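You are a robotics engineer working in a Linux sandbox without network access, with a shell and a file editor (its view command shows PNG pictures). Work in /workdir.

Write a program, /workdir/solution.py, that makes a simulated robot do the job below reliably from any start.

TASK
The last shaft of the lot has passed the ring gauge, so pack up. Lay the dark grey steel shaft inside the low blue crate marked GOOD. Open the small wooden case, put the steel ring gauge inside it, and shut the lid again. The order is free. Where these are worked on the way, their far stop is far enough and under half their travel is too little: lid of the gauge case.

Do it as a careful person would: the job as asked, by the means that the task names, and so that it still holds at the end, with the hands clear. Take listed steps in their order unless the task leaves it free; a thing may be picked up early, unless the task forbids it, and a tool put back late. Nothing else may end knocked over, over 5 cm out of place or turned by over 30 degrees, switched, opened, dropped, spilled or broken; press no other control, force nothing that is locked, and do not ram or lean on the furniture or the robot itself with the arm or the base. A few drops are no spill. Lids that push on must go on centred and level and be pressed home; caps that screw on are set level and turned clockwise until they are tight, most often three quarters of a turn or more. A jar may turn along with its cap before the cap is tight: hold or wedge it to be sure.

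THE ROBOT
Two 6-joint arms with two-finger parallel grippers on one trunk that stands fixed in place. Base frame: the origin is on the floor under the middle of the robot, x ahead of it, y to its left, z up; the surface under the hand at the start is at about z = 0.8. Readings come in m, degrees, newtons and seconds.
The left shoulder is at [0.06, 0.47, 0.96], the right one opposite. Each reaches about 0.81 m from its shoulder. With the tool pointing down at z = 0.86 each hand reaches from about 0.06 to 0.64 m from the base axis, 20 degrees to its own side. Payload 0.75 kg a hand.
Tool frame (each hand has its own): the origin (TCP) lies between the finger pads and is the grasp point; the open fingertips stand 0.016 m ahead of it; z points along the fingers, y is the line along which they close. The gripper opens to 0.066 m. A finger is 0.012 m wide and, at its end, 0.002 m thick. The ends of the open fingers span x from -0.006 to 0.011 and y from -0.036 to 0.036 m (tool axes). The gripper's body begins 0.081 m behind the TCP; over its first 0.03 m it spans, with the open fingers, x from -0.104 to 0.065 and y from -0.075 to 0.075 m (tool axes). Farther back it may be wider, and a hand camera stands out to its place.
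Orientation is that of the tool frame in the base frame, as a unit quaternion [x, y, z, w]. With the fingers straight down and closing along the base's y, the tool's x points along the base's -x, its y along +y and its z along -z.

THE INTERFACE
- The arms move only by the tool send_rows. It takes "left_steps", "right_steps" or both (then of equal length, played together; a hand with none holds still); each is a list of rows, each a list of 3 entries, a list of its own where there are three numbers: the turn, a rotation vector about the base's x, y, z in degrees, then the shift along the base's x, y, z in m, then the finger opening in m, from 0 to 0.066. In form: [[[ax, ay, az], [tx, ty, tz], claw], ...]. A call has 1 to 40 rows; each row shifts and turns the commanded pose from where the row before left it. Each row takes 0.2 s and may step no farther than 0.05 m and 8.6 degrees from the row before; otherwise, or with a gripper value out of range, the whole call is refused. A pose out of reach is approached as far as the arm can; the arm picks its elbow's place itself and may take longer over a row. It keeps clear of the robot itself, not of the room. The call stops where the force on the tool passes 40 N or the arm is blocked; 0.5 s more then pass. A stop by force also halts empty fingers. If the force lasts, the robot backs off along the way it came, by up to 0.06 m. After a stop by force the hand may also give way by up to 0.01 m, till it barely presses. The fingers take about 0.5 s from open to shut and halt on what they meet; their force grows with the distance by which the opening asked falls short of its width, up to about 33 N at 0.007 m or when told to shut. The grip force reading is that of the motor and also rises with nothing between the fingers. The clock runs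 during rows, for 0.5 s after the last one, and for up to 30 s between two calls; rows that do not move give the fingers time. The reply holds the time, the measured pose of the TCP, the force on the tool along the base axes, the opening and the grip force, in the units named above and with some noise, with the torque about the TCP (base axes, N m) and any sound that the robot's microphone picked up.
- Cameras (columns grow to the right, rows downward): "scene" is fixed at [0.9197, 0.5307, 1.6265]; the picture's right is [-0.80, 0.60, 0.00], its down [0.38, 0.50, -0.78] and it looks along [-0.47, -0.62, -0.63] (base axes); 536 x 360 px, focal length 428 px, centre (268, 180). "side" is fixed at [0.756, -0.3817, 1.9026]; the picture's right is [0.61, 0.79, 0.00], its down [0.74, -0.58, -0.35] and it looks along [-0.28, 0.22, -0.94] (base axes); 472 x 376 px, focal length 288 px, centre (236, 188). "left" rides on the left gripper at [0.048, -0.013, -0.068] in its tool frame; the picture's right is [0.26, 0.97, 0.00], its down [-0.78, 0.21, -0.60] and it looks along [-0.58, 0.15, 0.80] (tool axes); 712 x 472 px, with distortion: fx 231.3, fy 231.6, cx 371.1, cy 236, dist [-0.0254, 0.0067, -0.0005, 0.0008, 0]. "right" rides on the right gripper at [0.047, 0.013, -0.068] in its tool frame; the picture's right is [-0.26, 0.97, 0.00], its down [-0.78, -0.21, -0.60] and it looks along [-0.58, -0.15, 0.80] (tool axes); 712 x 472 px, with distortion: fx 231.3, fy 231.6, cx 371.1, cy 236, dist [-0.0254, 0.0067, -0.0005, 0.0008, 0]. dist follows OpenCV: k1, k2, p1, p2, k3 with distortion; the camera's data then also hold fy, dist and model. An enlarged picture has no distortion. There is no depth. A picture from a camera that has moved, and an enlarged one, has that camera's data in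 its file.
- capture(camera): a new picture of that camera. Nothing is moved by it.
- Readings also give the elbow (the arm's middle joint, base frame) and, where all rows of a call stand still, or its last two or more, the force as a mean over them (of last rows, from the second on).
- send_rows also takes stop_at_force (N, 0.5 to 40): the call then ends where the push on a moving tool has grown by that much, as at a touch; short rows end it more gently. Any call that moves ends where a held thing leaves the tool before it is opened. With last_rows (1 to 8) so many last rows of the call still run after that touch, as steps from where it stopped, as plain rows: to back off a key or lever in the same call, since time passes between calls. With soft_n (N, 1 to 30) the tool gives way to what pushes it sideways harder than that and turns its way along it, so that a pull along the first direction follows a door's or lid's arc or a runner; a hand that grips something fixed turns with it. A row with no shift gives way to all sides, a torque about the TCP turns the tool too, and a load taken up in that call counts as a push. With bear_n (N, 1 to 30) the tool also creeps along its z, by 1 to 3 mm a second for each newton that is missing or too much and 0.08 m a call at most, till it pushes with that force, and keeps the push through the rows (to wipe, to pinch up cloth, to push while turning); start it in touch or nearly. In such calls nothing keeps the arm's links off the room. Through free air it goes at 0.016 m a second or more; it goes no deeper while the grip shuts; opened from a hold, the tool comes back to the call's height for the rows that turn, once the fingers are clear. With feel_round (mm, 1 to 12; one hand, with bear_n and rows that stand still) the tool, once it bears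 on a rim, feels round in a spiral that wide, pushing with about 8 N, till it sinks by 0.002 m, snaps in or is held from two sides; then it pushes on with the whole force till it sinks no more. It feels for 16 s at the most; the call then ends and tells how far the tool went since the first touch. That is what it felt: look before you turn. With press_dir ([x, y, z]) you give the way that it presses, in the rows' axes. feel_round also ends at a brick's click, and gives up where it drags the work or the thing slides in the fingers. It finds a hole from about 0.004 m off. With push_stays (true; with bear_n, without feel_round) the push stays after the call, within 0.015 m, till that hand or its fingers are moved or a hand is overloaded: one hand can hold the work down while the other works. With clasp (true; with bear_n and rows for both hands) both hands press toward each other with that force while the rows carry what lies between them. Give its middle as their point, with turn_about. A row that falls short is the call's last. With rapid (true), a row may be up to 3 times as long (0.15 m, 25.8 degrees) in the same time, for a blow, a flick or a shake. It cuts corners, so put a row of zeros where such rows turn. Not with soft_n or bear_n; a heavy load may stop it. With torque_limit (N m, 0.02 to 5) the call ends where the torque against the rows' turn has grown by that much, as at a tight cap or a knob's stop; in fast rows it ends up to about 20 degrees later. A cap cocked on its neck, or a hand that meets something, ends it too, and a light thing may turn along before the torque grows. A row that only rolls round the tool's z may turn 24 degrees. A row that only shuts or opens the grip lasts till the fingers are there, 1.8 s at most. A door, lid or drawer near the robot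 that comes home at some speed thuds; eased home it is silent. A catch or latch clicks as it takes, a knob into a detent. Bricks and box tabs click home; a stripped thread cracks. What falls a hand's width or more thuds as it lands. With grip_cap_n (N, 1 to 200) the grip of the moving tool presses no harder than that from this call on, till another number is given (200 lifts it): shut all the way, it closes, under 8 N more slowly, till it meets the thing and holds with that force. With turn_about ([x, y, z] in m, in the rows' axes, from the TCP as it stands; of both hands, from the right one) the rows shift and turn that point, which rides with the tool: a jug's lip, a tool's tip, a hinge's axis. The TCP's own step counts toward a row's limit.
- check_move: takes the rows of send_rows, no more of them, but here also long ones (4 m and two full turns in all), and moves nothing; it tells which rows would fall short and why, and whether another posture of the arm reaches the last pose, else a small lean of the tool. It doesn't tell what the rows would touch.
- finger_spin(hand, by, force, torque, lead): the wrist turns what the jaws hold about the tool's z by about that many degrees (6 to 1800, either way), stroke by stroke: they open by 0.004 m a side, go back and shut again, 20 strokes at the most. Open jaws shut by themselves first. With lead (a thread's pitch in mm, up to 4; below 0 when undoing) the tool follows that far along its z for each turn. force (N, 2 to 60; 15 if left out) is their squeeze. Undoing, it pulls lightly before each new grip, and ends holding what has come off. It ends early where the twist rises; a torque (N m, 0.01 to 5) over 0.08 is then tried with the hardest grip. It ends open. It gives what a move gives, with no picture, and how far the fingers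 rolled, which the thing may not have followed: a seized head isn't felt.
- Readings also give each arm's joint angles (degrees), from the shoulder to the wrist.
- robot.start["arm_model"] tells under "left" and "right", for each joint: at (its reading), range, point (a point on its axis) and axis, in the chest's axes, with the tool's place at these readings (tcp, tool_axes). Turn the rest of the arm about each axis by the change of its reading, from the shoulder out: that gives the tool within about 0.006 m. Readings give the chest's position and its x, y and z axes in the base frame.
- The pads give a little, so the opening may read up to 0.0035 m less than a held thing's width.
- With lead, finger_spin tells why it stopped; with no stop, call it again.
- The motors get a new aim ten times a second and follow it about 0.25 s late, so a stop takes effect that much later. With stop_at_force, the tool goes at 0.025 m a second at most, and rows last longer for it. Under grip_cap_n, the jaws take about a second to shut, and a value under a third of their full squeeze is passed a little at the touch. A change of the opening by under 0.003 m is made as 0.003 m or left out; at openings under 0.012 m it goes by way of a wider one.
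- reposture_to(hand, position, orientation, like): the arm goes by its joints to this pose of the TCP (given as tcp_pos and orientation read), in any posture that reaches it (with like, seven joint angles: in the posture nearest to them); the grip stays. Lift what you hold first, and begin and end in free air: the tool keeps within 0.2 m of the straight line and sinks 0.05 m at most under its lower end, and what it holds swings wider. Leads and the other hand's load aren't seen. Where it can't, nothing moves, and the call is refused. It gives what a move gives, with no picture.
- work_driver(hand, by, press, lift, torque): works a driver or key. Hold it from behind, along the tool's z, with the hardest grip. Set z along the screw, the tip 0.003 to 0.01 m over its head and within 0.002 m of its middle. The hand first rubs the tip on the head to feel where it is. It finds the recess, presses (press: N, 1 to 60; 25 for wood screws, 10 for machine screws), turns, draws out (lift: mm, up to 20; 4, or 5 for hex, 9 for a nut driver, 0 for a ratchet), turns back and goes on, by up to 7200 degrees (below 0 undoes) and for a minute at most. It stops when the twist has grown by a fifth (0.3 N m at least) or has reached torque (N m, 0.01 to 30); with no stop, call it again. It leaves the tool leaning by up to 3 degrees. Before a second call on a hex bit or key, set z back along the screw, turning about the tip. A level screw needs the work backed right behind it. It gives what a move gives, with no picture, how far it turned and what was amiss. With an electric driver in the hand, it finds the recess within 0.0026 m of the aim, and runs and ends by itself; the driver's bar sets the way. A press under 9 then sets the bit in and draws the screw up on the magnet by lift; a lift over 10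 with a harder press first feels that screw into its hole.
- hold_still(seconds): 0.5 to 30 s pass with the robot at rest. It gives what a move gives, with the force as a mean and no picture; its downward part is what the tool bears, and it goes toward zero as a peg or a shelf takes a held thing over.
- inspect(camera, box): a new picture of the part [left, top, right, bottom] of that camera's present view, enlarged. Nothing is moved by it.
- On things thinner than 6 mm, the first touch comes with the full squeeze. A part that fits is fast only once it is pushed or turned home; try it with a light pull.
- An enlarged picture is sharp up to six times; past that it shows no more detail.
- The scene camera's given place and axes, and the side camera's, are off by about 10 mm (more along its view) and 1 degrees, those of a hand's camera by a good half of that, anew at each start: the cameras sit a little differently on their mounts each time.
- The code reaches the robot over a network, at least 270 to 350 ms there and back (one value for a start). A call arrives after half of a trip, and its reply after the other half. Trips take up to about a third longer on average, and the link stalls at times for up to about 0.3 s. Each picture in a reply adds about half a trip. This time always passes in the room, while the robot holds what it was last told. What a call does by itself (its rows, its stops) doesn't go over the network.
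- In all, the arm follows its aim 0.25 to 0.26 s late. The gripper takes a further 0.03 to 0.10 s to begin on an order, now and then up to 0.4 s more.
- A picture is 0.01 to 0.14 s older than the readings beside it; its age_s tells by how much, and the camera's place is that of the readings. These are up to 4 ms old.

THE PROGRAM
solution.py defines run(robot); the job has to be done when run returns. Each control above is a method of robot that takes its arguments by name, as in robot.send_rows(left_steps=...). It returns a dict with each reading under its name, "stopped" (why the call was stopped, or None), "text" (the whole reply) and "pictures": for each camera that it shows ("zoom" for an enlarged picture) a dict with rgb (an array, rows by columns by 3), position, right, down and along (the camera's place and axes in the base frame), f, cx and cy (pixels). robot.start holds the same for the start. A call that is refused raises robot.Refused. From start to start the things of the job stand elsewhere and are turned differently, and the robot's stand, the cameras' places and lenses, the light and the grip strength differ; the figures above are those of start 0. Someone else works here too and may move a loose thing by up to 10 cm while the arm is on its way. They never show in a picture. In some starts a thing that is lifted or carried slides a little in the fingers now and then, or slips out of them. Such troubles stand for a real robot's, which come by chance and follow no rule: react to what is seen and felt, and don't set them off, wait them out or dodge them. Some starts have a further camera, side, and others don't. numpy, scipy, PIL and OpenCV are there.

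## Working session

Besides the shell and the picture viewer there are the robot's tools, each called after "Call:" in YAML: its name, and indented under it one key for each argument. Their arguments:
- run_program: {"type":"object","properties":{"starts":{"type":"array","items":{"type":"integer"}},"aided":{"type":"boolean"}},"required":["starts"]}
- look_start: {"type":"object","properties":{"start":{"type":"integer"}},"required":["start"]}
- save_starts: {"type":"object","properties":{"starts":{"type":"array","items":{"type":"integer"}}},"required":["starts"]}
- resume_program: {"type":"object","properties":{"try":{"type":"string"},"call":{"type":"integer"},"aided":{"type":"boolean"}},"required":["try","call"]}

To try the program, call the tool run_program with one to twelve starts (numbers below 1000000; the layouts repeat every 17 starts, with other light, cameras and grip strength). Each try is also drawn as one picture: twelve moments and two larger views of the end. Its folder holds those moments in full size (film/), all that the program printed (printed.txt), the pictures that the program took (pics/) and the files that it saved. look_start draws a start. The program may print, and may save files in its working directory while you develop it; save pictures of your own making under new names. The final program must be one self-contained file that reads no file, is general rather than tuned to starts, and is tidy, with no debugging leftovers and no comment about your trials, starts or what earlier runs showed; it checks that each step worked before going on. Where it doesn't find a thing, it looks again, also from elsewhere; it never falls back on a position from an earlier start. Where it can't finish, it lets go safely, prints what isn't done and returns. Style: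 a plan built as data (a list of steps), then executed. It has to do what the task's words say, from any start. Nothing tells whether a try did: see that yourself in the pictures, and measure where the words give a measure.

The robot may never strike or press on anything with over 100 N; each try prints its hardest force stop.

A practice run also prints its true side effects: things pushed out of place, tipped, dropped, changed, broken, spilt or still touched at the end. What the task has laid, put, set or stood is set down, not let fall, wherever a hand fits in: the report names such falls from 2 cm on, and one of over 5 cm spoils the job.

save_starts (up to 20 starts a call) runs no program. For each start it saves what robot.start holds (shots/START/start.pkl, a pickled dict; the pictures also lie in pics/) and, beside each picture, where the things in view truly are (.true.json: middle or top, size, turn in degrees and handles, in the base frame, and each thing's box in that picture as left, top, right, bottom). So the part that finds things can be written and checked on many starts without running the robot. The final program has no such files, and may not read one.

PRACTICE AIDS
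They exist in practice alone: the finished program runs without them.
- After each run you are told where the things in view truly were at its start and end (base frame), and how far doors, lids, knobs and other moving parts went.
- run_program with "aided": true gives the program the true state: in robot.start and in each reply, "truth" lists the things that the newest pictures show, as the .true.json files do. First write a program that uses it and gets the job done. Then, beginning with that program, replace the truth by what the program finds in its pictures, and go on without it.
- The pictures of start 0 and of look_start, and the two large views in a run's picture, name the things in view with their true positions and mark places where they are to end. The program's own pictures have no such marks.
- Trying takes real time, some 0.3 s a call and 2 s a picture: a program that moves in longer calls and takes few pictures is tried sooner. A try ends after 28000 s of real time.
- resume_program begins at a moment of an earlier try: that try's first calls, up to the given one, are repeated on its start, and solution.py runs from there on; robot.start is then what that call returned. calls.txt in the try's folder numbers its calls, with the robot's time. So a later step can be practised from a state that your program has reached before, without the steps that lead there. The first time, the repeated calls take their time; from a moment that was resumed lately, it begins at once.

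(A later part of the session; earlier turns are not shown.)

View /workdir/dev/m_scene0.png

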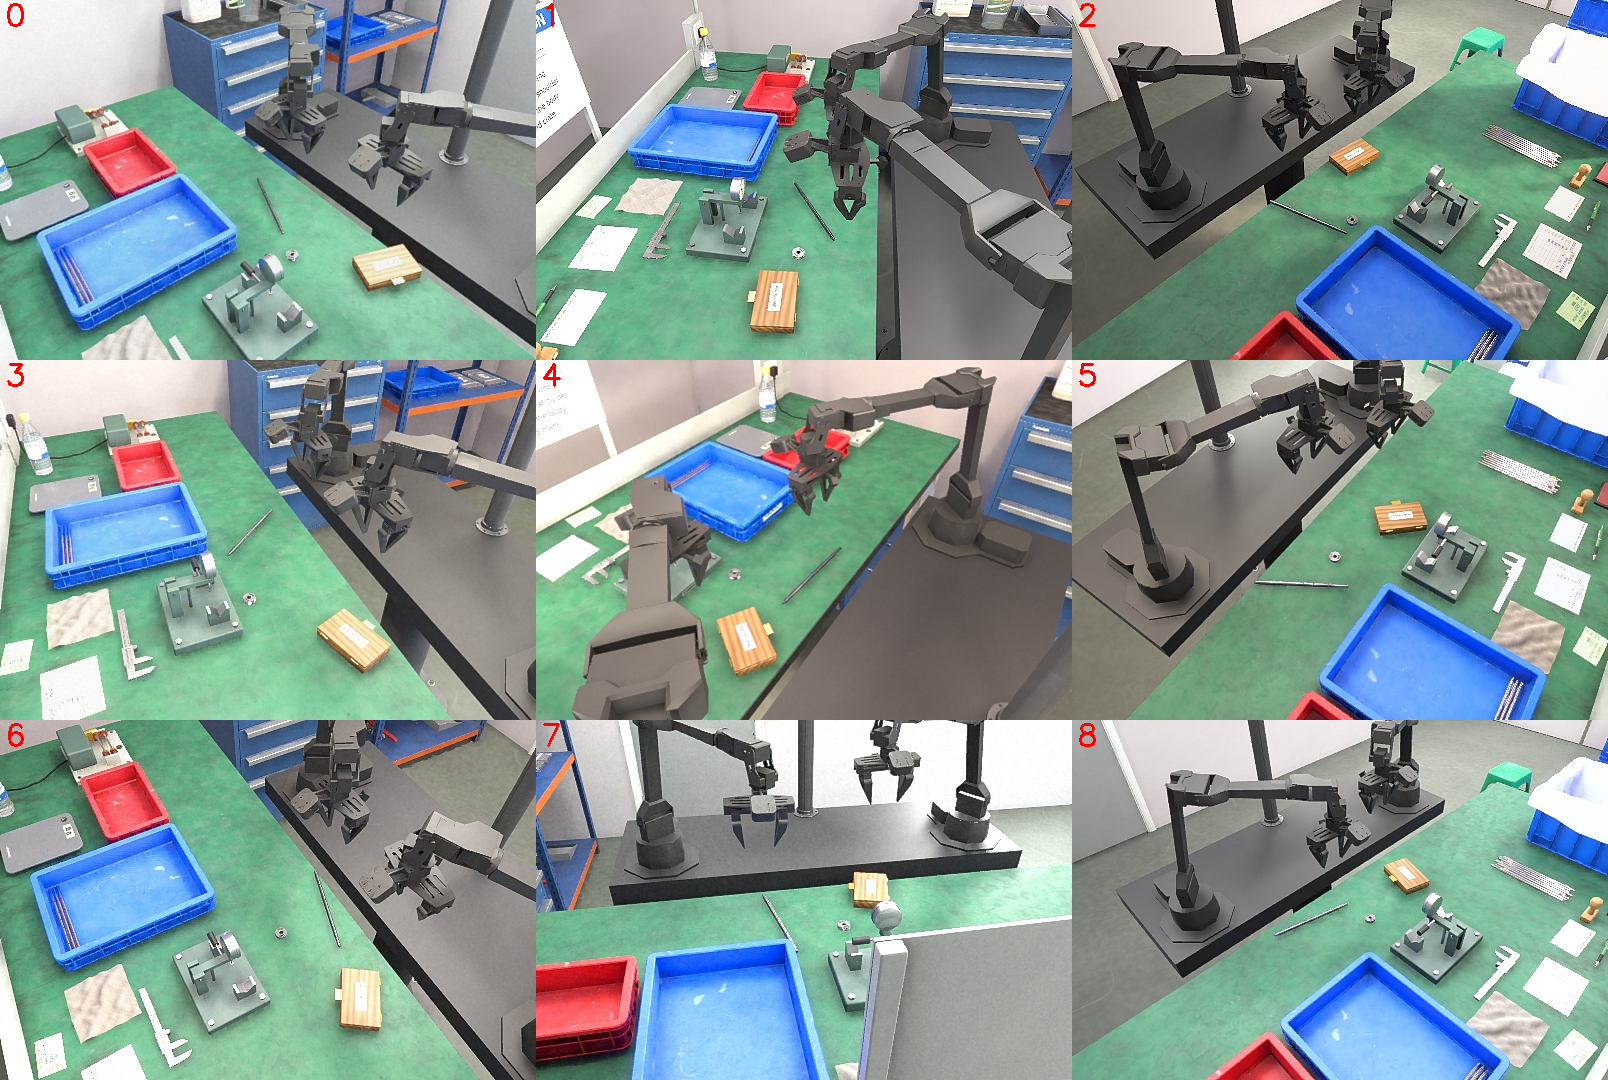

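View /workdir/dev/m_scene1.png

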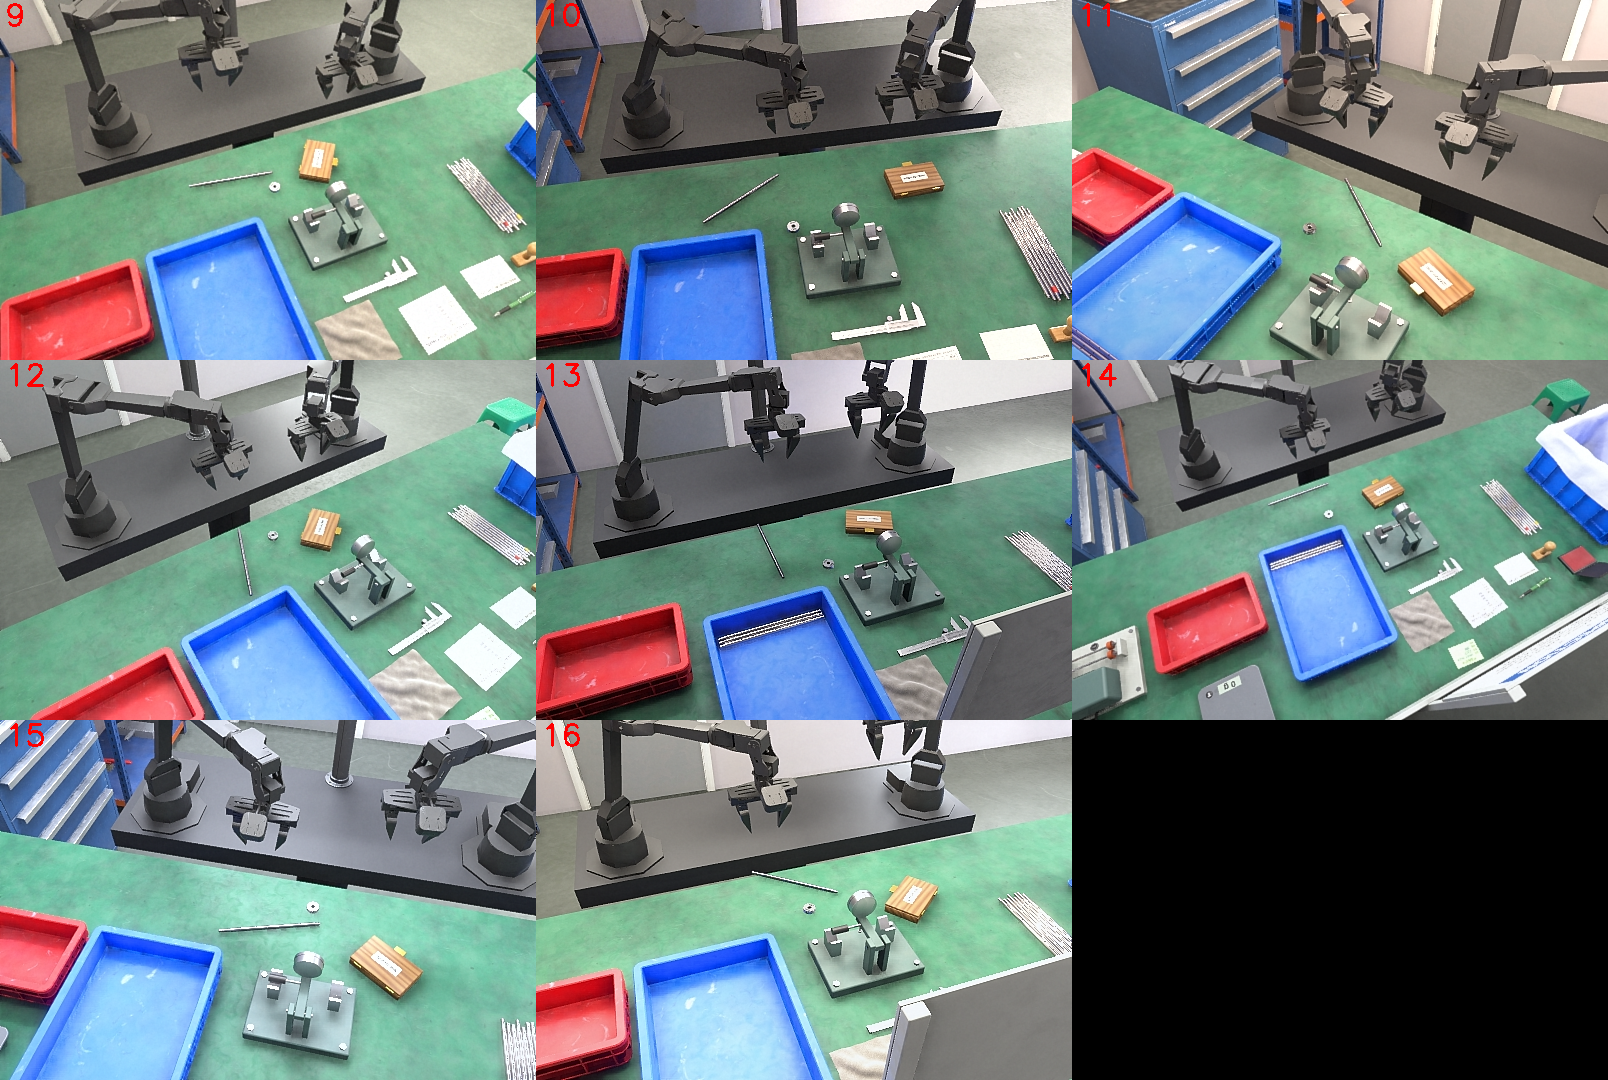

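```bash
cd /workdir; cat > dev/summ.py <<'E'
import json,pickle,sys,glob,os
for s in sorted(int(x) for x in os.listdir('shots')):
    T={}
    for f in glob.glob(f'shots/{s}/pics/*.true.json'):
        for t in json.load(open(f))['things']: T.setdefault(t['name'],{}).update(t)
    d=pickle.load(open(f'shots/{s}/start.pkl','rb'))
    sh=T['dark steel shaft'];cr=T['crate for good shafts'];l=T['lid of the gauge case'];r=[v for k,v in T.items() if 'ring' in k][0];c=T['wooden gauge case']
    print(s,'shaft',sh['centre'],sh['yaw'],'| crate',cr.get('top'),cr.get('centre'),cr['size'],cr['yaw'],'| ring',r['name'][:5],r['centre'],r['size'])
    print('    case',c['centre'],c['size'],c['yaw'],'h',l['handles'],l['shut_open'],'dial',T.get('dial arm',{}).get('centre'), len(d['pictures']), d['left_tcp_pos'],d['right_tcp_pos'])
    for k in T:
        if k not in('dark steel shaft','crate for good shafts','lid of the gauge case','wooden gauge case','10 mm GO ring gauge','gauge case','dial arm','dial plunger'): print('      ',T[k])
E
python3 dev/summ.py; cat shots/7/pics/*.true.json | tr '{' '\n' | grep crate
```

```text
0 shaft [0.363, -0.212, 0.805] 70.0 | crate [0.73, -0.27, 0.814] None [0.26, 0.37] -90.0 | ring 10 mm [0.437, -0.021, 0.805] [0.032, 0.032, 0.01]
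    case [0.286, 0.154, 0.81] [0.14, 0.09, 0.02] 160.0 h [[0.305, 0.205, 0.823]] [0.0, 105.0] dial [0.588, 0.066, 0.925] 4 [0.3256, 0.1403, 1.0583] [0.3304, -0.1276, 1.0454]
1 shaft [0.4, -0.077, 0.805] -57.0 | crate [0.783, -0.318, 0.814] None [0.26, 0.37] 88.0 | ring 10 mm [0.415, 0.085, 0.805] [0.032, 0.032, 0.01]
    case [0.442, 0.23, 0.81] [0.14, 0.09, 0.02] 96.0 h [[0.496, 0.235, 0.823]] [0.0, 105.0] dial [0.588, 0.016, 0.925] 4 [0.3067, 0.1773, 1.0811] [0.3384, -0.1036, 1.0253]
       {'name': 'steel shaft', 'centre': [0.629, -0.312, 0.819], 'size': [0.25, 0.01, 0.01], 'yaw': 88.0, 'tilt': 0, 'foot_top_z': [0.814, 0.824], 'box': [211, 129, 229, 162]}
2 shaft [0.39, -0.239, 0.805] 15.0 | crate [0.78, -0.32, 0.814] None [0.26, 0.37] -90.0 | ring 10 mm [0.493, -0.163, 0.805] [0.032, 0.032, 0.01]
    case [0.328, 0.037, 0.81] [0.14, 0.09, 0.02] 82.0 h [[0.382, 0.03, 0.823]] [0.0, 105.0] dial [0.638, 0.016, 0.925] 4 [0.351, 0.0464, 1.0225] [0.3473, -0.2334, 1.065]
       {'name': 'dial needle', 'centre': [0.614, 0.02, 0.931], 'moves': 'turns', 'axis': [1.0, 0.0, 0.0], 'pivot': [0.614, 0.02, 0.94], 'now': -0.1, 'shut_open': [0.0, 576.0], 'box': [291, 335, 298, 359]}
3 shaft [0.433, -0.277, 0.805] -141.0 | crate [0.78, -0.37, 0.814] None [0.26, 0.37] -90.0 | ring 10 mm [0.532, -0.02, 0.805] [0.032, 0.032, 0.01]
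    case [0.36, 0.191, 0.81] [0.14, 0.09, 0.02] -72.0 h [[0.309, 0.174, 0.823]] [0.0, 105.0] dial [0.638, -0.034, 0.925] 4 [0.3223, 0.1478, 1.0603] [0.3231, -0.1453, 1.0612]
4 shaft [0.308, -0.141, 0.805] -94.0 | crate [0.73, -0.27, 0.814] None [0.26, 0.37] -90.0 | ring 10 mm [0.476, -0.024, 0.805] [0.032, 0.032, 0.01]
    case [0.319, 0.117, 0.81] [0.14, 0.09, 0.02] -31.0 h [[0.291, 0.071, 0.823]] [0.0, 105.0] dial [0.588, 0.066, 0.925] 4 [0.3716, 0.1908, 1.0249] [0.3182, -0.1556, 1.0249]
       {'name': 'dial needle', 'centre': [0.564, 0.07, 0.931], 'moves': 'turns', 'axis': [1.0, 0.0, 0.0], 'pivot': [0.564, 0.07, 0.94], 'now': -0.1, 'shut_open': [0.0, 576.0], 'box': [617, 286, 641, 309]}
5 shaft [0.329, -0.269, 0.805] 32.0 | crate [0.73, -0.32, 0.814] None [0.26, 0.37] -90.0 | ring 10 mm [0.353, -0.147, 0.805] [0.032, 0.032, 0.01]
    case [0.435, 0.073, 0.81] [0.14, 0.09, 0.02] -136.0 h [[0.398, 0.112, 0.823]] [0.0, 105.0] dial [0.588, 0.016, 0.925] 4 [0.3367, 0.1108, 1.0465] [0.2595, -0.1297, 1.1065]
       {'name': 'dial needle', 'centre': [0.564, 0.02, 0.931], 'moves': 'turns', 'axis': [1.0, 0.0, 0.0], 'pivot': [0.564, 0.02, 0.94], 'now': -0.1, 'shut_open': [0.0, 576.0], 'box': [249, 291, 258, 312]}
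6 shaft [0.266, -0.088, 0.805] 72.0 | crate [0.73, -0.37, 0.814] None [0.26, 0.37] -90.0 | ring 10 mm [0.415, -0.075, 0.805] [0.032, 0.032, 0.01]
    case [0.344, 0.173, 0.81] [0.14, 0.09, 0.02] 55.0 h [[0.388, 0.142, 0.823]] [0.0, 105.0] dial [0.588, -0.034, 0.925] 4 [0.2599, 0.1283, 1.1035] [0.2663, -0.1146, 1.0743]
7 shaft [0.371, -0.177, 0.805] 11.0 | crate [0.73, -0.32, 0.814] [0.73, -0.32, 0.837] [0.3, 0.41, 0.075] -90.0 | ring 10 mm [0.416, -0.022, 0.805] [0.032, 0.032, 0.01]
    case [0.284, 0.087, 0.81] [0.14, 0.09, 0.02] -16.0 h [[0.269, 0.035, 0.823]] [0.0, 105.0] dial [0.588, 0.016, 0.925] 4 [0.2749, 0.0925, 1.0778] [0.3595, -0.2139, 1.0253]
8 shaft [0.285, -0.216, 0.805] 77.0 | crate [0.73, -0.37, 0.814] None [0.26, 0.37] -90.0 | ring 10 mm [0.407, -0.09, 0.805] [0.032, 0.032, 0.01]
    case [0.361, 0.133, 0.81] [0.14, 0.09, 0.02] -16.0 h [[0.346, 0.081, 0.823]] [0.0, 105.0] dial [0.588, -0.034, 0.925] 4 [0.2811, 0.0748, 1.0754] [0.3195, -0.153, 1.0256]
       {'name': 'dial needle', 'centre': [0.564, -0.03, 0.931], 'moves': 'turns', 'axis': [1.0, 0.0, 0.0], 'pivot': [0.564, -0.03, 0.94], 'now': -0.1, 'shut_open': [0.0, 576.0], 'box': [517, 316, 529, 339]}
9 shaft [0.337, -0.188, 0.805] -99.0 | crate [0.73, -0.32, 0.814] None [0.26, 0.37] -90.0 | ring 10 mm [0.412, -0.08, 0.805] [0.032, 0.032, 0.01]
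    case [0.373, 0.077, 0.81] [0.14, 0.09, 0.02] 146.0 h [[0.403, 0.122, 0.823]] [0.0, 105.0] dial [0.588, 0.016, 0.925] 4 [0.3246, 0.1421, 1.0248] [0.2979, -0.1914, 1.1375]
       {'name': 'dial needle', 'centre': [0.564, 0.02, 0.931], 'moves': 'turns', 'axis': [1.0, 0.0, 0.0], 'pivot': [0.564, 0.02, 0.94], 'now': -0.1, 'shut_open': [0.0, 576.0], 'box': [196, 316, 212, 340]}
10 shaft [0.365, -0.213, 0.805] 122.0 | crate [0.73, -0.32, 0.814] None [0.26, 0.37] -90.0 | ring 10 mm [0.486, -0.091, 0.805] [0.032, 0.032, 0.01]
    case [0.391, 0.254, 0.81] [0.14, 0.09, 0.02] -87.0 h [[0.337, 0.251, 0.823]] [0.0, 105.0] dial [0.588, 0.016, 0.925] 4 [0.3658, 0.2031, 1.0255] [0.3482, -0.0649, 1.024]
       {'name': 'dial needle', 'centre': [0.564, 0.02, 0.931], 'moves': 'turns', 'axis': [1.0, 0.0, 0.0], 'pivot': [0.564, 0.02, 0.94], 'now': -0.1, 'shut_open': [0.0, 576.0], 'box': [485, 315, 496, 339]}
       {'name': 'steel shaft', 'centre': [0.659, 0.454, 0.805], 'size': [0.25, 0.01, 0.01], 'yaw': 180.0, 'tilt': 18, 'foot_top_z': [0.799, 0.811], 'box': [416, 302, 447, 341]}
11 shaft [0.344, -0.114, 0.805] -130.0 | crate [0.78, -0.32, 0.814] None [0.26, 0.37] -90.0 | ring 10 mm [0.465, -0.186, 0.805] [0.032, 0.032, 0.01]
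    case [0.454, 0.127, 0.81] [0.14, 0.09, 0.02] 67.0 h [[0.504, 0.106, 0.823]] [0.0, 105.0] dial [0.638, 0.016, 0.925] 4 [0.3327, 0.1211, 1.0248] [0.3253, -0.1403, 1.0251]
       {'name': 'dial needle', 'centre': [0.614, 0.02, 0.931], 'moves': 'turns', 'axis': [1.0, 0.0, 0.0], 'pivot': [0.614, 0.02, 0.94], 'now': -0.1, 'shut_open': [0.0, 576.0], 'box': [248, 320, 256, 340]}
12 shaft [0.4, -0.149, 0.805] -22.0 | crate [0.78, -0.27, 0.814] None [0.26, 0.37] -90.0 | ring 10 mm [0.365, -0.03, 0.805] [0.032, 0.032, 0.01]
    case [0.425, 0.103, 0.81] [0.14, 0.09, 0.02] 130.0 h [[0.466, 0.138, 0.823]] [0.0, 105.0] dial [0.638, 0.066, 0.925] 4 [0.3317, 0.1248, 1.0249] [0.3204, -0.1514, 1.0253]
       {'name': 'dial needle', 'centre': [0.614, 0.07, 0.931], 'moves': 'turns', 'axis': [1.0, 0.0, 0.0], 'pivot': [0.614, 0.07, 0.94], 'now': -0.1, 'shut_open': [0.0, 576.0], 'box': [282, 333, 289, 355]}
13 shaft [0.344, -0.127, 0.805] -179.0 | crate [0.797, -0.198, 0.814] None [0.26, 0.37] 91.0 | ring 10 mm [0.46, 0.009, 0.805] [0.032, 0.032, 0.01]
    case [0.335, 0.191, 0.81] [0.14, 0.09, 0.02] 66.0 h [[0.384, 0.169, 0.823]] [0.0, 105.0] dial [0.588, 0.116, 0.925] 4 [0.2989, 0.1911, 1.0937] [0.2795, -0.0759, 1.0694]
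       {'name': 'steel shaft', 'centre': [0.632, -0.2, 0.819], 'size': [0.25, 0.01, 0.01], 'yaw': 91.0, 'tilt': 24, 'foot_top_z': [0.812, 0.826], 'box': [183, 252, 287, 285]}
14 shaft [0.31, -0.173, 0.805] 90.0 | crate [0.741, -0.258, 0.814] None [0.26, 0.37] 86.0 | ring 10 mm [0.447, -0.109, 0.805] [0.032, 0.032, 0.01]
    case [0.445, 0.122, 0.81] [0.14, 0.09, 0.02] -82.0 h [[0.391, 0.115, 0.823]] [0.0, 105.0] dial [0.638, 0.066, 0.925] 4 [0.3153, 0.1615, 1.0571] [0.3292, -0.1296, 1.0255]
       {'name': 'steel shaft', 'centre': [0.587, -0.248, 0.819], 'size': [0.25, 0.01, 0.01], 'yaw': 86.0, 'tilt': 0, 'foot_top_z': [0.814, 0.824], 'box': [200, 185, 271, 211]}
15 shaft [0.395, -0.095, 0.805] -72.0 | crate [0.73, -0.32, 0.814] None [0.26, 0.37] -90.0 | ring 10 mm [0.309, -0.001, 0.805] [0.032, 0.032, 0.01]
    case [0.454, 0.189, 0.81] [0.14, 0.09, 0.02] -124.0 h [[0.409, 0.219, 0.823]] [0.0, 105.0] dial [0.588, 0.016, 0.925] 4 [0.3037, 0.1834, 1.0748] [0.3291, -0.1306, 1.0245]
16 shaft [0.288, -0.045, 0.805] -129.0 | crate [0.73, -0.32, 0.814] None [0.26, 0.37] -90.0 | ring 10 mm [0.406, -0.041, 0.805] [0.032, 0.032, 0.01]
    case [0.462, 0.221, 0.81] [0.14, 0.09, 0.02] -51.0 h [[0.42, 0.187, 0.823]] [0.0, 105.0] dial [0.588, 0.016, 0.925] 4 [0.2943, 0.1977, 1.1452] [0.3309, -0.1258, 1.025]
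"name": "crate for good shafts", "top": [0.73, -0.32, 0.814], "size": [0.26, 0.37], "yaw": -90.0}, 
"name": "crate for good shafts", "centre": [0.73, -0.32, 0.837], "size": [0.3, 0.41, 0.075], "yaw": -90.0, "tilt": 0, "foot_top_z": [0.8, 0.875], "box": [59, 254, 210, 377]}]}
"name": "crate for good shafts", "top": [0.73, -0.32, 0.814], "size": [0.26, 0.37], "yaw": -90.0}, 
"name": "crate for good shafts", "centre": [0.73, -0.32, 0.837], "size": [0.3, 0.41, 0.075], "yaw": -90.0, "tilt": 0, "foot_top_z": [0.8, 0.875], "box": [272, 232, 458, 394]}]}
"name": "crate for good shafts", "top": [0.73, -0.32, 0.814], "size": [0.26, 0.37], "yaw": -90.0}, 
"name": "crate for good shafts", "centre": [0.73, -0.32, 0.837], "size": [0.3, 0.41, 0.075], "yaw": -90.0, "tilt": 0, "foot_top_z": [0.8, 0.875], "box": [95, 219, 294, 360]}]}
"name": "crate for good shafts", "top": [0.73, -0.32, 0.814], "size": [0.26, 0.37], "yaw": -90.0}, 
"name": "crate for good shafts", "centre": [0.73, -0.32, 0.837], "size": [0.3, 0.41, 0.075], "yaw": -90.0, "tilt": 0, "foot_top_z": [0.8, 0.875], "box": [143, 209, 244, 350]}]}
```

View /workdir/dev/m_side0.png

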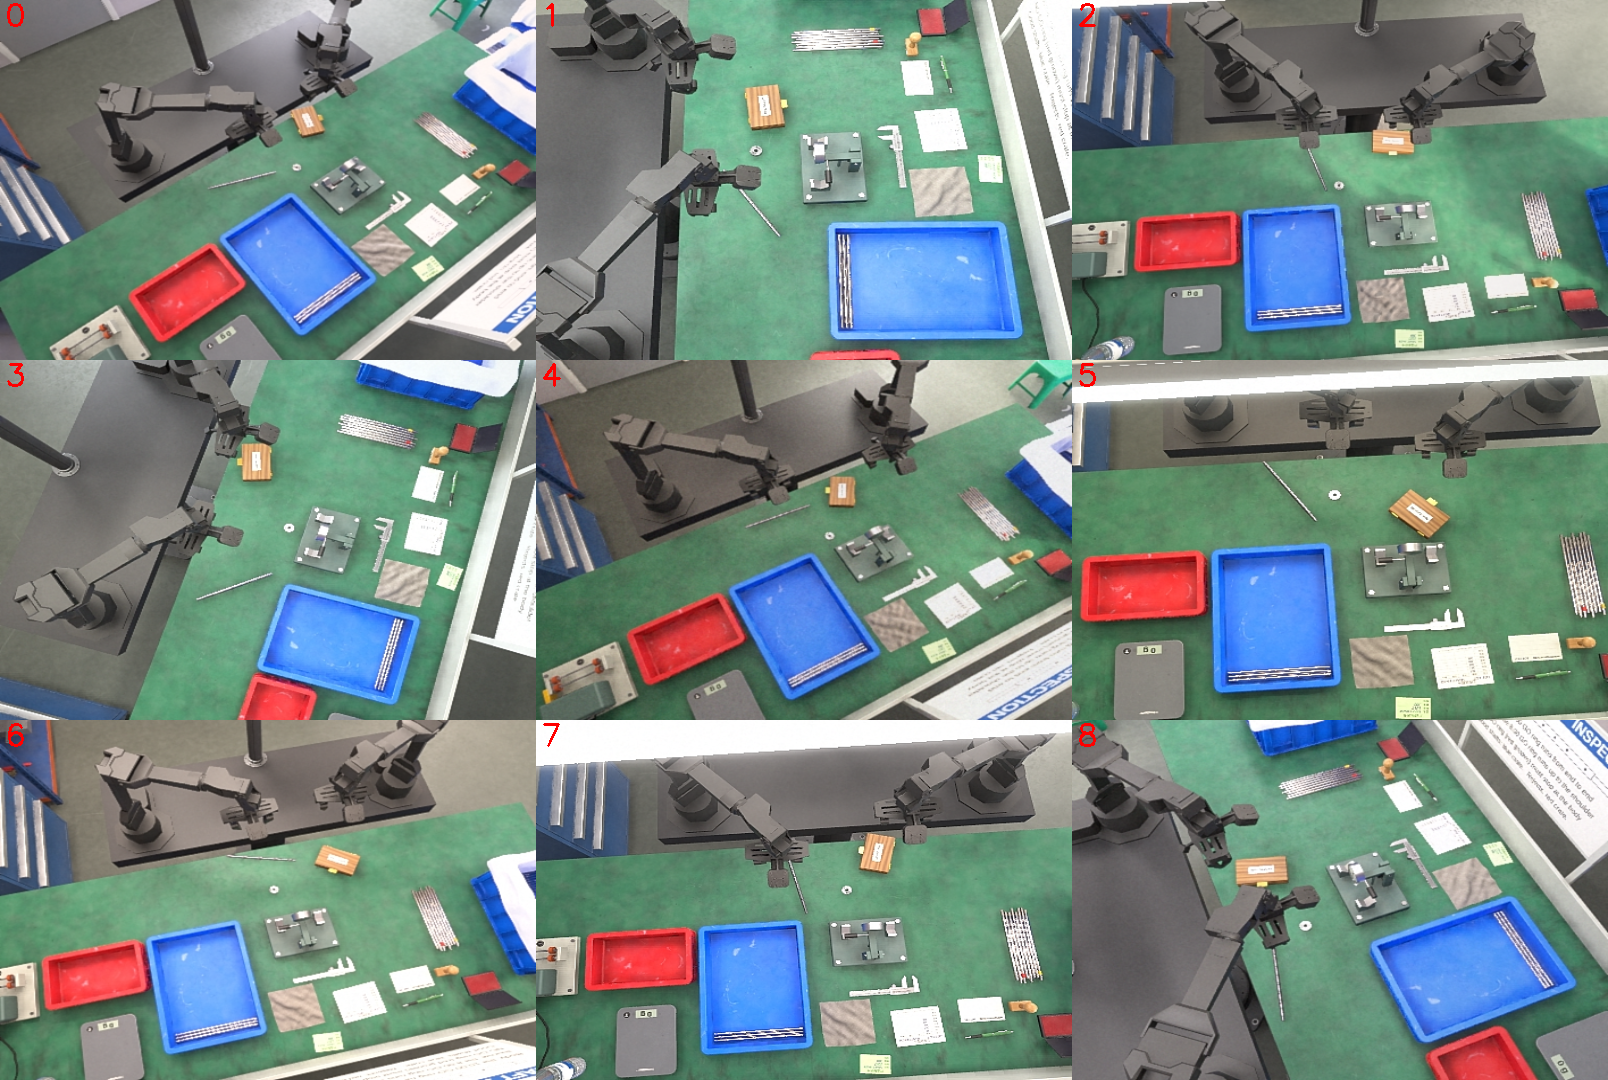

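```bash
cd /workdir; cat > solution.py <<'E'
import numpy as np, pickle, os, time
from scipy.spatial.transform import Rotation as Ro
def down(yaw):
    return Ro.from_euler('z',yaw,degrees=True)*Ro.from_quat([0,1,0,0])
def run(robot):
    print(os.getcwd(), [a for a in dir(robot) if not a.startswith('_')])
    T={t['name']:t for t in robot.start['truth']} if isinstance(robot.start['truth'],list) else robot.start['truth']
    print(T.keys())
    last=robot.start
    cmd={h:[np.array(last[h+'_tcp_pos']),Ro.from_quat(last[h+'_orientation'])] for h in('left','right')}
    log=[]
    def go(h,p,R,g,extra=2,step=0.03,**kw):
        p0,R0=cmd[h]; d=np.array(p)-p0; rv=np.degrees((R*R0.inv()).as_rotvec())
        n=int(max(1,np.ceil(np.linalg.norm(d)/step),np.ceil(np.linalg.norm(rv)/8)))
        rows=[[list(rv/n),list(d/n),g]]*n+[[[0,0,0],[0,0,0],g]]*extra
        r=robot.send_rows(**{h+'_steps':rows},**kw)
        cmd[h]=[np.array(p),R]
        print(h,'cmd',np.round(p,4),'err',np.round((np.array(r[h+'_tcp_pos'])-p)*1000,1),'rot',np.round(np.degrees((Ro.from_quat(r[h+'_orientation'])*R.inv()).as_rotvec()),2),r[h+'_contact_force'],r[h+'_opening'],r['stopped'],list(r['pictures']),r['time_s'])
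        log.append(r)
        return r
    c=np.array(T['wooden gauge case']['centre']); hd=np.array(T['lid of the gauge case']['handles'][0])
    n=hd-c; n[2]=0; n/=np.linalg.norm(n); a=np.degrees(np.arctan2(n[1],n[0]))
    r=go('left',c+[0,0,0.15],down(0),0.066); print(r['text'])
    r=robot.capture(camera='left'); print(r['text']); print({k:v for k,v in r.items() if k not in('pictures','text','truth')})
    yaw=(a+180+180)%360-180
    print('yaw',yaw)
    for z in (0.15,0.08,0.04):
        go('left',hd+[0,0,z],down(yaw),0.066)
        log.append(robot.capture(camera='left'))
    go('left',hd+[0,0,0.04],down(yaw),0.04)
    log.append(robot.capture(camera='left'))
    go('left',hd+[0,0,0.04],down(yaw),0.0,extra=5)
    log.append(robot.capture(camera='left'))
    go('left',hd+[0,0,0.04],down(yaw),0.066,extra=5)
    r=robot.inspect(camera='left',box=[270,60,470,200]); log.append(r); print(r['text'])
    r=robot.inspect(camera='scene',box=[320,150,470,300]); log.append(r)
    go('left',hd+[0,0.1,0.2],down(0),0.066)
    rg=np.array(T['10 mm GO ring gauge']['centre'])
    for z in (0.15,0.08,0.04):
        go('right',rg+[0,0,z],down(30),0.066)
        log.append(robot.capture(camera='right'))
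    sh=np.array(T['dark steel shaft']['centre'])
    for z in (0.15,0.08,0.04):
        go('right',sh+[0,0,z],down(70),0.066)
        log.append(robot.capture(camera='right'))
    r=robot.check_move(right_steps=[[[0,0,0],[0.3,0,0.05],0.066],[[0,0,0],[0.1,0,0.0],0.066],[[0,0,0],[0.1,0,0.0],0.066]]); print(r)
    pickle.dump(log,open('log.pkl','wb'))
E
```

```text
(no output)
```

Call:
run_program:
  starts: [0]
  aided: true

```text
start 0: the program ran to its end; ended at 39 s after 29 calls; force stops 0; side effects: none; picture: runs/002_start0/film.png
truly, at the start (base frame, m): dark steel shaft middle [0.363, -0.212, 0.805], turned 70.0 degrees; crate for good shafts top [0.73, -0.27, 0.814], turned -90.0 degrees; lid of the gauge case middle [0.286, 0.155, 0.824], turned to -0.0 degrees (shut 0.0, open 105.0); 10 mm GO ring gauge middle [0.437, -0.021, 0.805], turned 125.0 degrees; gauge case top [0.286, 0.154, 0.806], turned 160.0 degrees; wooden gauge case middle [0.286, 0.154, 0.81], turned 160.0 degrees; dial arm middle [0.588, 0.066, 0.925], turned to -0.0 degrees (shut 0.0, open 100.0); dial plunger middle [0.575, 0.07, 0.874], slid to -0.0 (shut 0.0, open 0.008)
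truly, at the end (base frame, m): dark steel shaft middle [0.363, -0.212, 0.805], turned 70.0 degrees; crate for good shafts top [0.73, -0.27, 0.814], turned -90.0 degrees; lid of the gauge case middle [0.286, 0.155, 0.824], turned to -0.0 degrees (shut 0.0, open 105.0); 10 mm GO ring gauge middle [0.437, -0.021, 0.805], turned 125.0 degrees; gauge case top [0.286, 0.154, 0.806], turned 160.0 degrees; wooden gauge case middle [0.286, 0.154, 0.81], turned 160.0 degrees; dial plunger middle [0.575, 0.07, 0.874], slid to -0.0 (shut 0.0, open 0.008); dial arm middle [0.588, 0.066, 0.925], turned to -0.0 degrees (shut 0.0, open 100.0); crate for good shafts middle [0.73, -0.27, 0.837], turned -90.0 degrees
truly, parts that move: lid of the gauge case turns from 0 (shut) to 105 (open) degrees: -0 at the start, -0 to -0 on the way, -0 at the end; dial arm turns from 0 (shut) to 100 (open) degrees: -0 at the start, -0 to -0 on the way, -0 at the end; dial plunger slides from 0 (shut) to 8 (open) mm: -0 at the start, -0 to -0 on the way, -0 at the end; dial needle turns from 0 (shut) to 576 (open) degrees: -0.1 at the start, -0.1 to -0.1 on the way, -0.1 at the end; sliding jaw of the caliper slides from 0 (shut) to 130 (open) mm: 20 at the start, 20 to 20 on the way, 20 at the end
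023] err [-1.  -1.  -5.4] rot [ 0.46  1.26 -0.34] [-0.2, -1.6, -9.9] 0.066 None [] 23.6
right cmd [ 0.437 -0.021  0.955] err [-11.8 -12.1   5.3] rot [ 0.07  0.61 -2.71] [-11.7, -13.6, -3.0] 0.066 None [] 25.7
right cmd [ 0.437 -0.021  0.885] err [-13.5 -14.4 -12.6] rot [-1.28  1.67 -2.57] [21.8, 26.8, 0.4] 0.066 None [] 28.0
right cmd [ 0.437 -0.021  0.845] err [-12.5 -13.1   0.7] rot [-0.24  0.89 -2.59] [11.7, 14.1, 1.8] 0.066 None [] 30.1
right cmd [ 0.363 -0.212  0.955] err [-9.7 -8.7  1.9] rot [-0.23  1.93 -2.59] [11.4, 11.4, -0.6] 0.066 None [] 33.4
right cmd [ 0.363 -0.212  0.885] err [-11.  -10.1  16.3] rot [ 0.81  0.84 -2.59] [1.2, 1.5, 5.7] 0.066 None [] 35.6
right cmd [ 0.363 -0.212  0.845] err [-12.  -11.5  17.1] rot [ 0.81  0.85 -2.68] [1.7, 0.7, 6.1] 0.066 None [] 37.7
{'stopped': None, 'text': 'right hand would fall short: row 1, 2, 3 (row 1: the arm is stretched; short by 0.059 m and 0.0 degrees; no clear posture reaches the last pose from here)', 'right hand would fall short': 'row 1, 2, 3 (row 1: the arm is stretched; short by 0.059 m and 0.0 degrees; no clear posture reaches the last pose from here)', 'truth': [{'name': 'dark steel shaft', 'centre': [0.363, -0.212, 0.805], 'size': [0.25, 0.01, 0.01], 'yaw': 70.0, 'tilt': 0, 'foot_top_z': [0.8, 0.81]}, {'name': 'crate for good shafts', 'top': [0.73, -0.27, 0.814], 'size': [0.26, 0.37], 'yaw': -90.0}, {'name': 'lid of the gauge case', 'centre': [0.286, 0.155, 0.824], 'handles': [[0.305, 0.205, 0.823]], 'moves': 'turns', 'axis': [0.94, -0.35, 0.0], 'pivot': [0.27, 0.11, 0.82], 'now': -0.0, 'shut_open': [0.0, 105.0]}, {'name': '10 mm GO ring gauge', 'centre': [0.437, -0.021, 0.805], 'size': [0.032, 0.032, 0.01], 'yaw': 125.0, 'tilt': 0, 'foot_top_z': [0.8, 0.81]}, {'name': 'gauge case', 'top': [0.286, 0.154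, 0.806], 'size': [0.124, 0.074], 'yaw': 160.0}, {'name': 'wooden gauge case', 'centre': [0.286, 0.154, 0.81], 'size': [0.14, 0.09, 0.02], 'yaw': 160.0, 'tilt': 0, 'foot_top_z': [0.8, 0.82]}, {'name': 'dial plunger', 'centre': [0.575, 0.07, 0.874], 'moves': 'slides', 'axis': [0.0, 0.0, 1.0], 'now': -0.0, 'shut_open': [0.0, 0.008]}, {'name': 'dial arm', 'centre': [0.588, 0.066, 0.925], 'handles': [[0.593, 0.012, 0.9]], 'moves': 'turns', 'axis': [0.0, 1.0, 0.0], 'pivot': [0.66, 0.07, 0.9], 'now': -0.0, 'shut_open': [0.0, 100.0]}, {'name': 'crate for good shafts', 'centre': [0.73, -0.27, 0.837], 'size': [0.3, 0.41, 0.075], 'yaw': -90.0, 'tilt': 0, 'foot_top_z': [0.8, 0.875]}], 'pictures': {}}
```

```bash
cd /workdir; ls runs/002_start0 runs/002_start0/*/; cut -c1-260 runs/002_start0/printed.txt | head -90; cat runs/002_start0/calls.txt | cut -c1-150 | head -40
```

```text
runs/002_start0:
calls.txt
film
film.png
log.pkl
pics
printed.txt
solution.py

runs/002_start0/film/:
00_0s.png
01_6s.png
02_6s.png
03_13s.png
04_19s.png
05_19s.png
06_26s.png
07_26s.png
08_33s.png
09_38s.png
10_38s.png
11_39s.png

runs/002_start0/pics/:
000_left.json
000_left.png
000_right.json
000_right.png
000_scene.json
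000_scene.png
000_side.json
000_side.png
002_left.json
002_left.png
005_left.json
005_left.png
007_left.json
007_left.png
009_left.json
009_left.png
012_left.json
012_left.png
014_left.json
014_left.png
017_zoom.json
017_zoom.png
018_zoom.json
018_zoom.png
022_right.json
022_right.png
024_right.json
024_right.png
026_right.json
026_right.png
029_right.json
029_right.png
031_right.json
031_right.png
033_right.json
033_right.png
/workdir/runs/002_start0 ['Refused', 'start']
dict_keys(['dark steel shaft', 'crate for good shafts', 'lid of the gauge case', '10 mm GO ring gauge', 'gauge case', 'wooden gauge case', 'dial arm', 'dial plunger'])
left cmd [0.286 0.154 0.96 ] err [-0.4  0.8 -5. ] rot [1.03 0.57 0.23] [12.5, -15.2, 1.2] 0.066 None [] 1.9
time_s: 1.9
left_tcp_pos: [0.2856, 0.1548, 0.955]
left_orientation: [-0.002, 1.0, 0.009, -0.005]
left_contact_force: [12.5, -15.2, 1.2]
left_mean force: [11.21, -14.56, 1.27]
left_wrist_torque: [0.22, 0.24, -0.04]
left_opening: 0.066
left_grasp_force: 0.1
left_joint angles: [54.4, 9.1, 0.0, 98.7, -0.1, 73.4, 54.6]
left_elbow: [0.1221, 0.3829, 1.2471]
right_tcp_pos: [0.3303, -0.1277, 1.0454]
right_orientation: [-0.001, 1.0, -0.006, -0.004]
right_contact_force: [2.9, 3.8, 3.1]
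right_mean force: [3.2, 4.3, 3.39]
right_wrist_torque: [-0.29, 0.18, 0.04]
right_opening: 0.066
right_grasp_force: 0.0
right_joint angles: [51.7, 15.9, 0.0, 71.6, 0.0, 93.3, 51.6]
right_elbow: [0.1461, -0.3611, 1.2319]
left joints allow a turn about the tool's z of: [230.0, -120.0]
chest position: [0.0001, -0.0001, 0.9602]
chest axes: [[1.0, 0.0, 0.0], [0.0, 1.0, 0.0], [0.0, 0.0, 1.0]]
taken
{'stopped': None, 'taken': ''}
yaw -110.43282867939871
left cmd [0.305 0.205 0.973] err [-0.8 -2.6 -4.8] rot [0.91 2.31 0.23] [11.3, -14.2, 2.3] 0.066 None [] 6.3
left cmd [0.305 0.205 0.903] err [ 0.1 -1.4  8.9] rot [-0.4   0.98  0.23] [1.3, -2.8, 6.4] 0.066 None [] 8.6
left cmd [0.305 0.205 0.863] err [ 0.  -1.   7.4] rot [-0.31  1.04  0.23] [2.5, -4.1, 5.7] 0.066 None [] 10.6
left cmd [0.305 0.205 0.863] err [-0.6 -0.1  6.2] rot [-0.12  1.17  0.23] [-3.2, 2.3, 3.6] 0.04 None [] 12.7
left cmd [0.305 0.205 0.863] err [-0.4  0.3  5.7] rot [-0.25  1.36  0.07] [4.0, -0.8, 4.9] 0.0 None [] 15.3
left cmd [0.305 0.205 0.863] err [-0.2  0.4  5.5] rot [-0.25  1.36  0.07] [-0.1, 0.1, -1.3] 0.066 None [] 18.6
3.33 times; it has an f, cx and cy of its own
left cmd [0.305 0.305 1.023] err [-1.  -1.  -5.4] rot [ 0.46  1.26 -0.34] [-0.2, -1.6, -9.9] 0.066 None [] 23.6
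right cmd [ 0.437 -0.021  0.955] err [-11.8 -12.1   5.3] rot [ 0.07  0.61 -2.71] [-11.7, -13.6, -3.0] 0.066 None [] 25.7
right cmd [ 0.437 -0.021  0.885] err [-13.5 -14.4 -12.6] rot [-1.28  1.67 -2.57] [21.8, 26.8, 0.4] 0.066 None [] 28.0
right cmd [ 0.437 -0.021  0.845] err [-12.5 -13.1   0.7] rot [-0.24  0.89 -2.59] [11.7, 14.1, 1.8] 0.066 None [] 30.1
right cmd [ 0.363 -0.212  0.955] err [-9.7 -8.7  1.9] rot [-0.23  1.93 -2.59] [11.4, 11.4, -0.6] 0.066 None [] 33.4
right cmd [ 0.363 -0.212  0.885] err [-11.  -10.1  16.3] rot [ 0.81  0.84 -2.59] [1.2, 1.5, 5.7] 0.066 None [] 35.6
right cmd [ 0.363 -0.212  0.845] err [-12.  -11.5  17.1] rot [ 0.81  0.85 -2.68] [1.7, 0.7, 6.1] 0.066 None [] 37.7
{'stopped': None, 'text': 'right hand would fall short: row 1, 2, 3 (row 1: the arm is stretched; short by 0.059 m and 0.0 degrees; no clear posture reaches the last pose from here)', 'right hand would fall short': 'row 1, 2, 3 (row 1: the arm is stretched; sh
1 1.9 s send_rows
2 2.2 s capture
3 6.3 s send_rows
4 6.6 s capture
5 8.6 s send_rows
6 8.9 s capture
7 10.6 s send_rows
8 10.9 s capture
9 12.7 s send_rows
10 12.9 s capture
11 15.3 s send_rows
12 15.6 s capture
13 18.6 s send_rows
14 18.9 s inspect
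15 19.4 s inspect
16 23.6 s send_rows
17 25.7 s send_rows
18 26.0 s capture
19 28.0 s send_rows
20 28.3 s capture
21 30.1 s send_rows
22 30.4 s capture
23 33.4 s send_rows
24 33.7 s capture
25 35.6 s send_rows
26 35.9 s capture
27 37.7 s send_rows
28 38.0 s capture
29 38.5 s check_move
```

View /workdir/runs/002_start0/film.png

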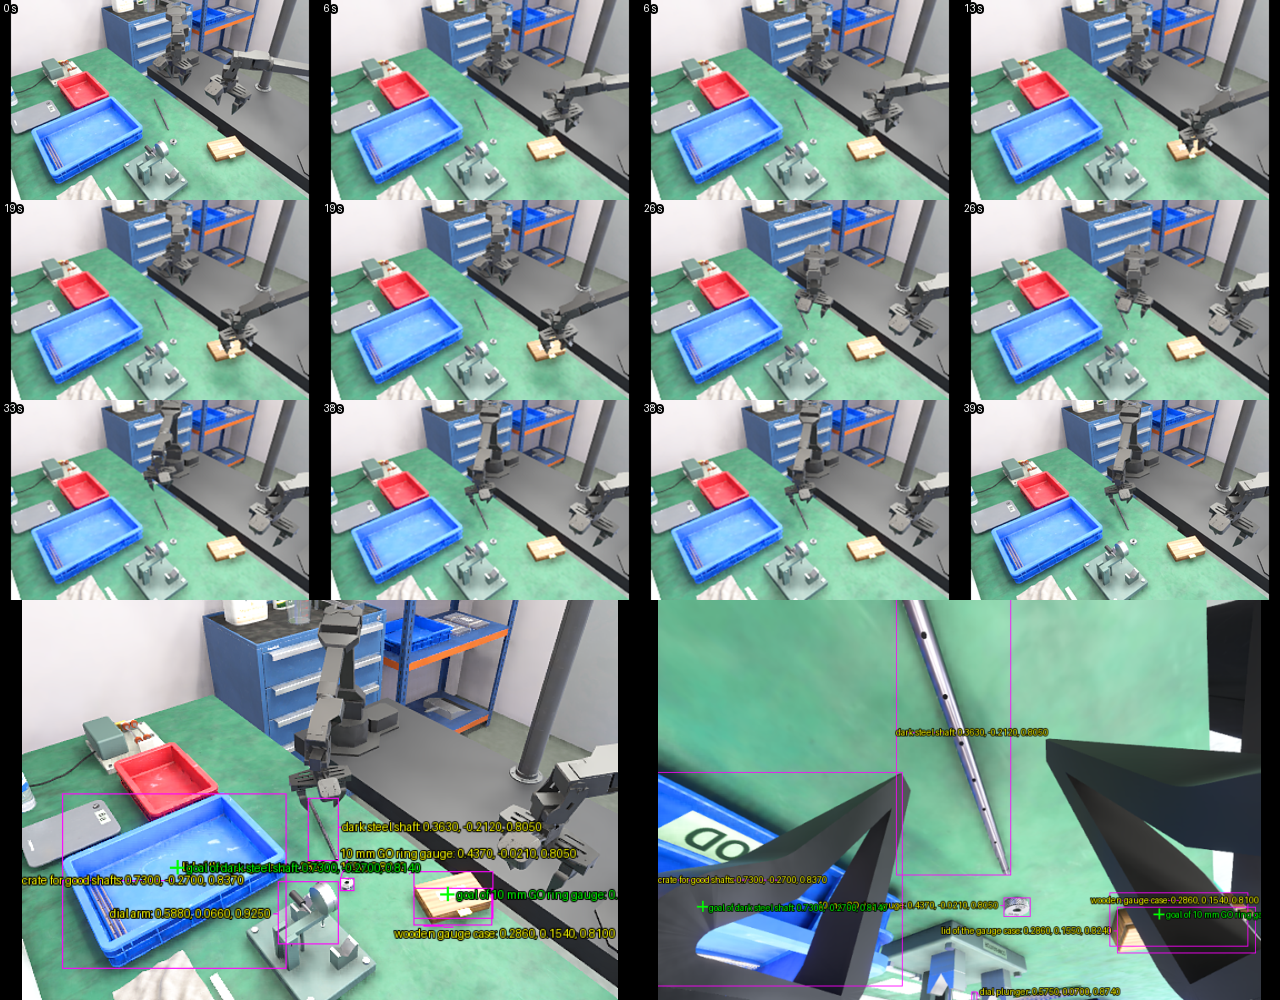

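```bash
cd /workdir; cat > dev/mont.py <<'E'
import sys,cv2,numpy as np
# mont.py out cols scale files...
out,cols,sc=sys.argv[1],int(sys.argv[2]),float(sys.argv[3])
ims=[]
for f in sys.argv[4:]:
    im=cv2.imread(f); im=cv2.resize(im,None,fx=sc,fy=sc,interpolation=cv2.INTER_AREA if sc<1 else cv2.INTER_CUBIC)
    cv2.putText(im,'/'.join(f.split('/')[-3::2])[:-4],(3,14),0,0.45,(0,0,255),1); ims.append(im)
H=max(i.shape[0] for i in ims);W=max(i.shape[1] for i in ims)
ims=[cv2.copyMakeBorder(i,0,H-i.shape[0],0,W-i.shape[1],0) for i in ims]
while len(ims)%cols: ims.append(ims[0]*0)
cv2.imwrite(out,np.vstack([np.hstack(ims[i:i+cols]) for i in range(0,len(ims),cols)]))
E
P=runs/002_start0/pics; python3 dev/mont.py dev/a.png 2 1 $P/005_left.png $P/009_left.png $P/014_left.png $P/017_zoom.png $P/018_zoom.png $P/026_right.png; cat $P/017_zoom.json
```

```text
{"position": [0.3109, 0.2545, 0.9376], "right": [0.9952, -0.095, -0.0223], "down": [-0.0626, -0.7967, 0.601], "along": [-0.0749, -0.5968, -0.7989], "f": 770.3, "cx": 360.3, "cy": 594.4, "age_s": 0.021}
```

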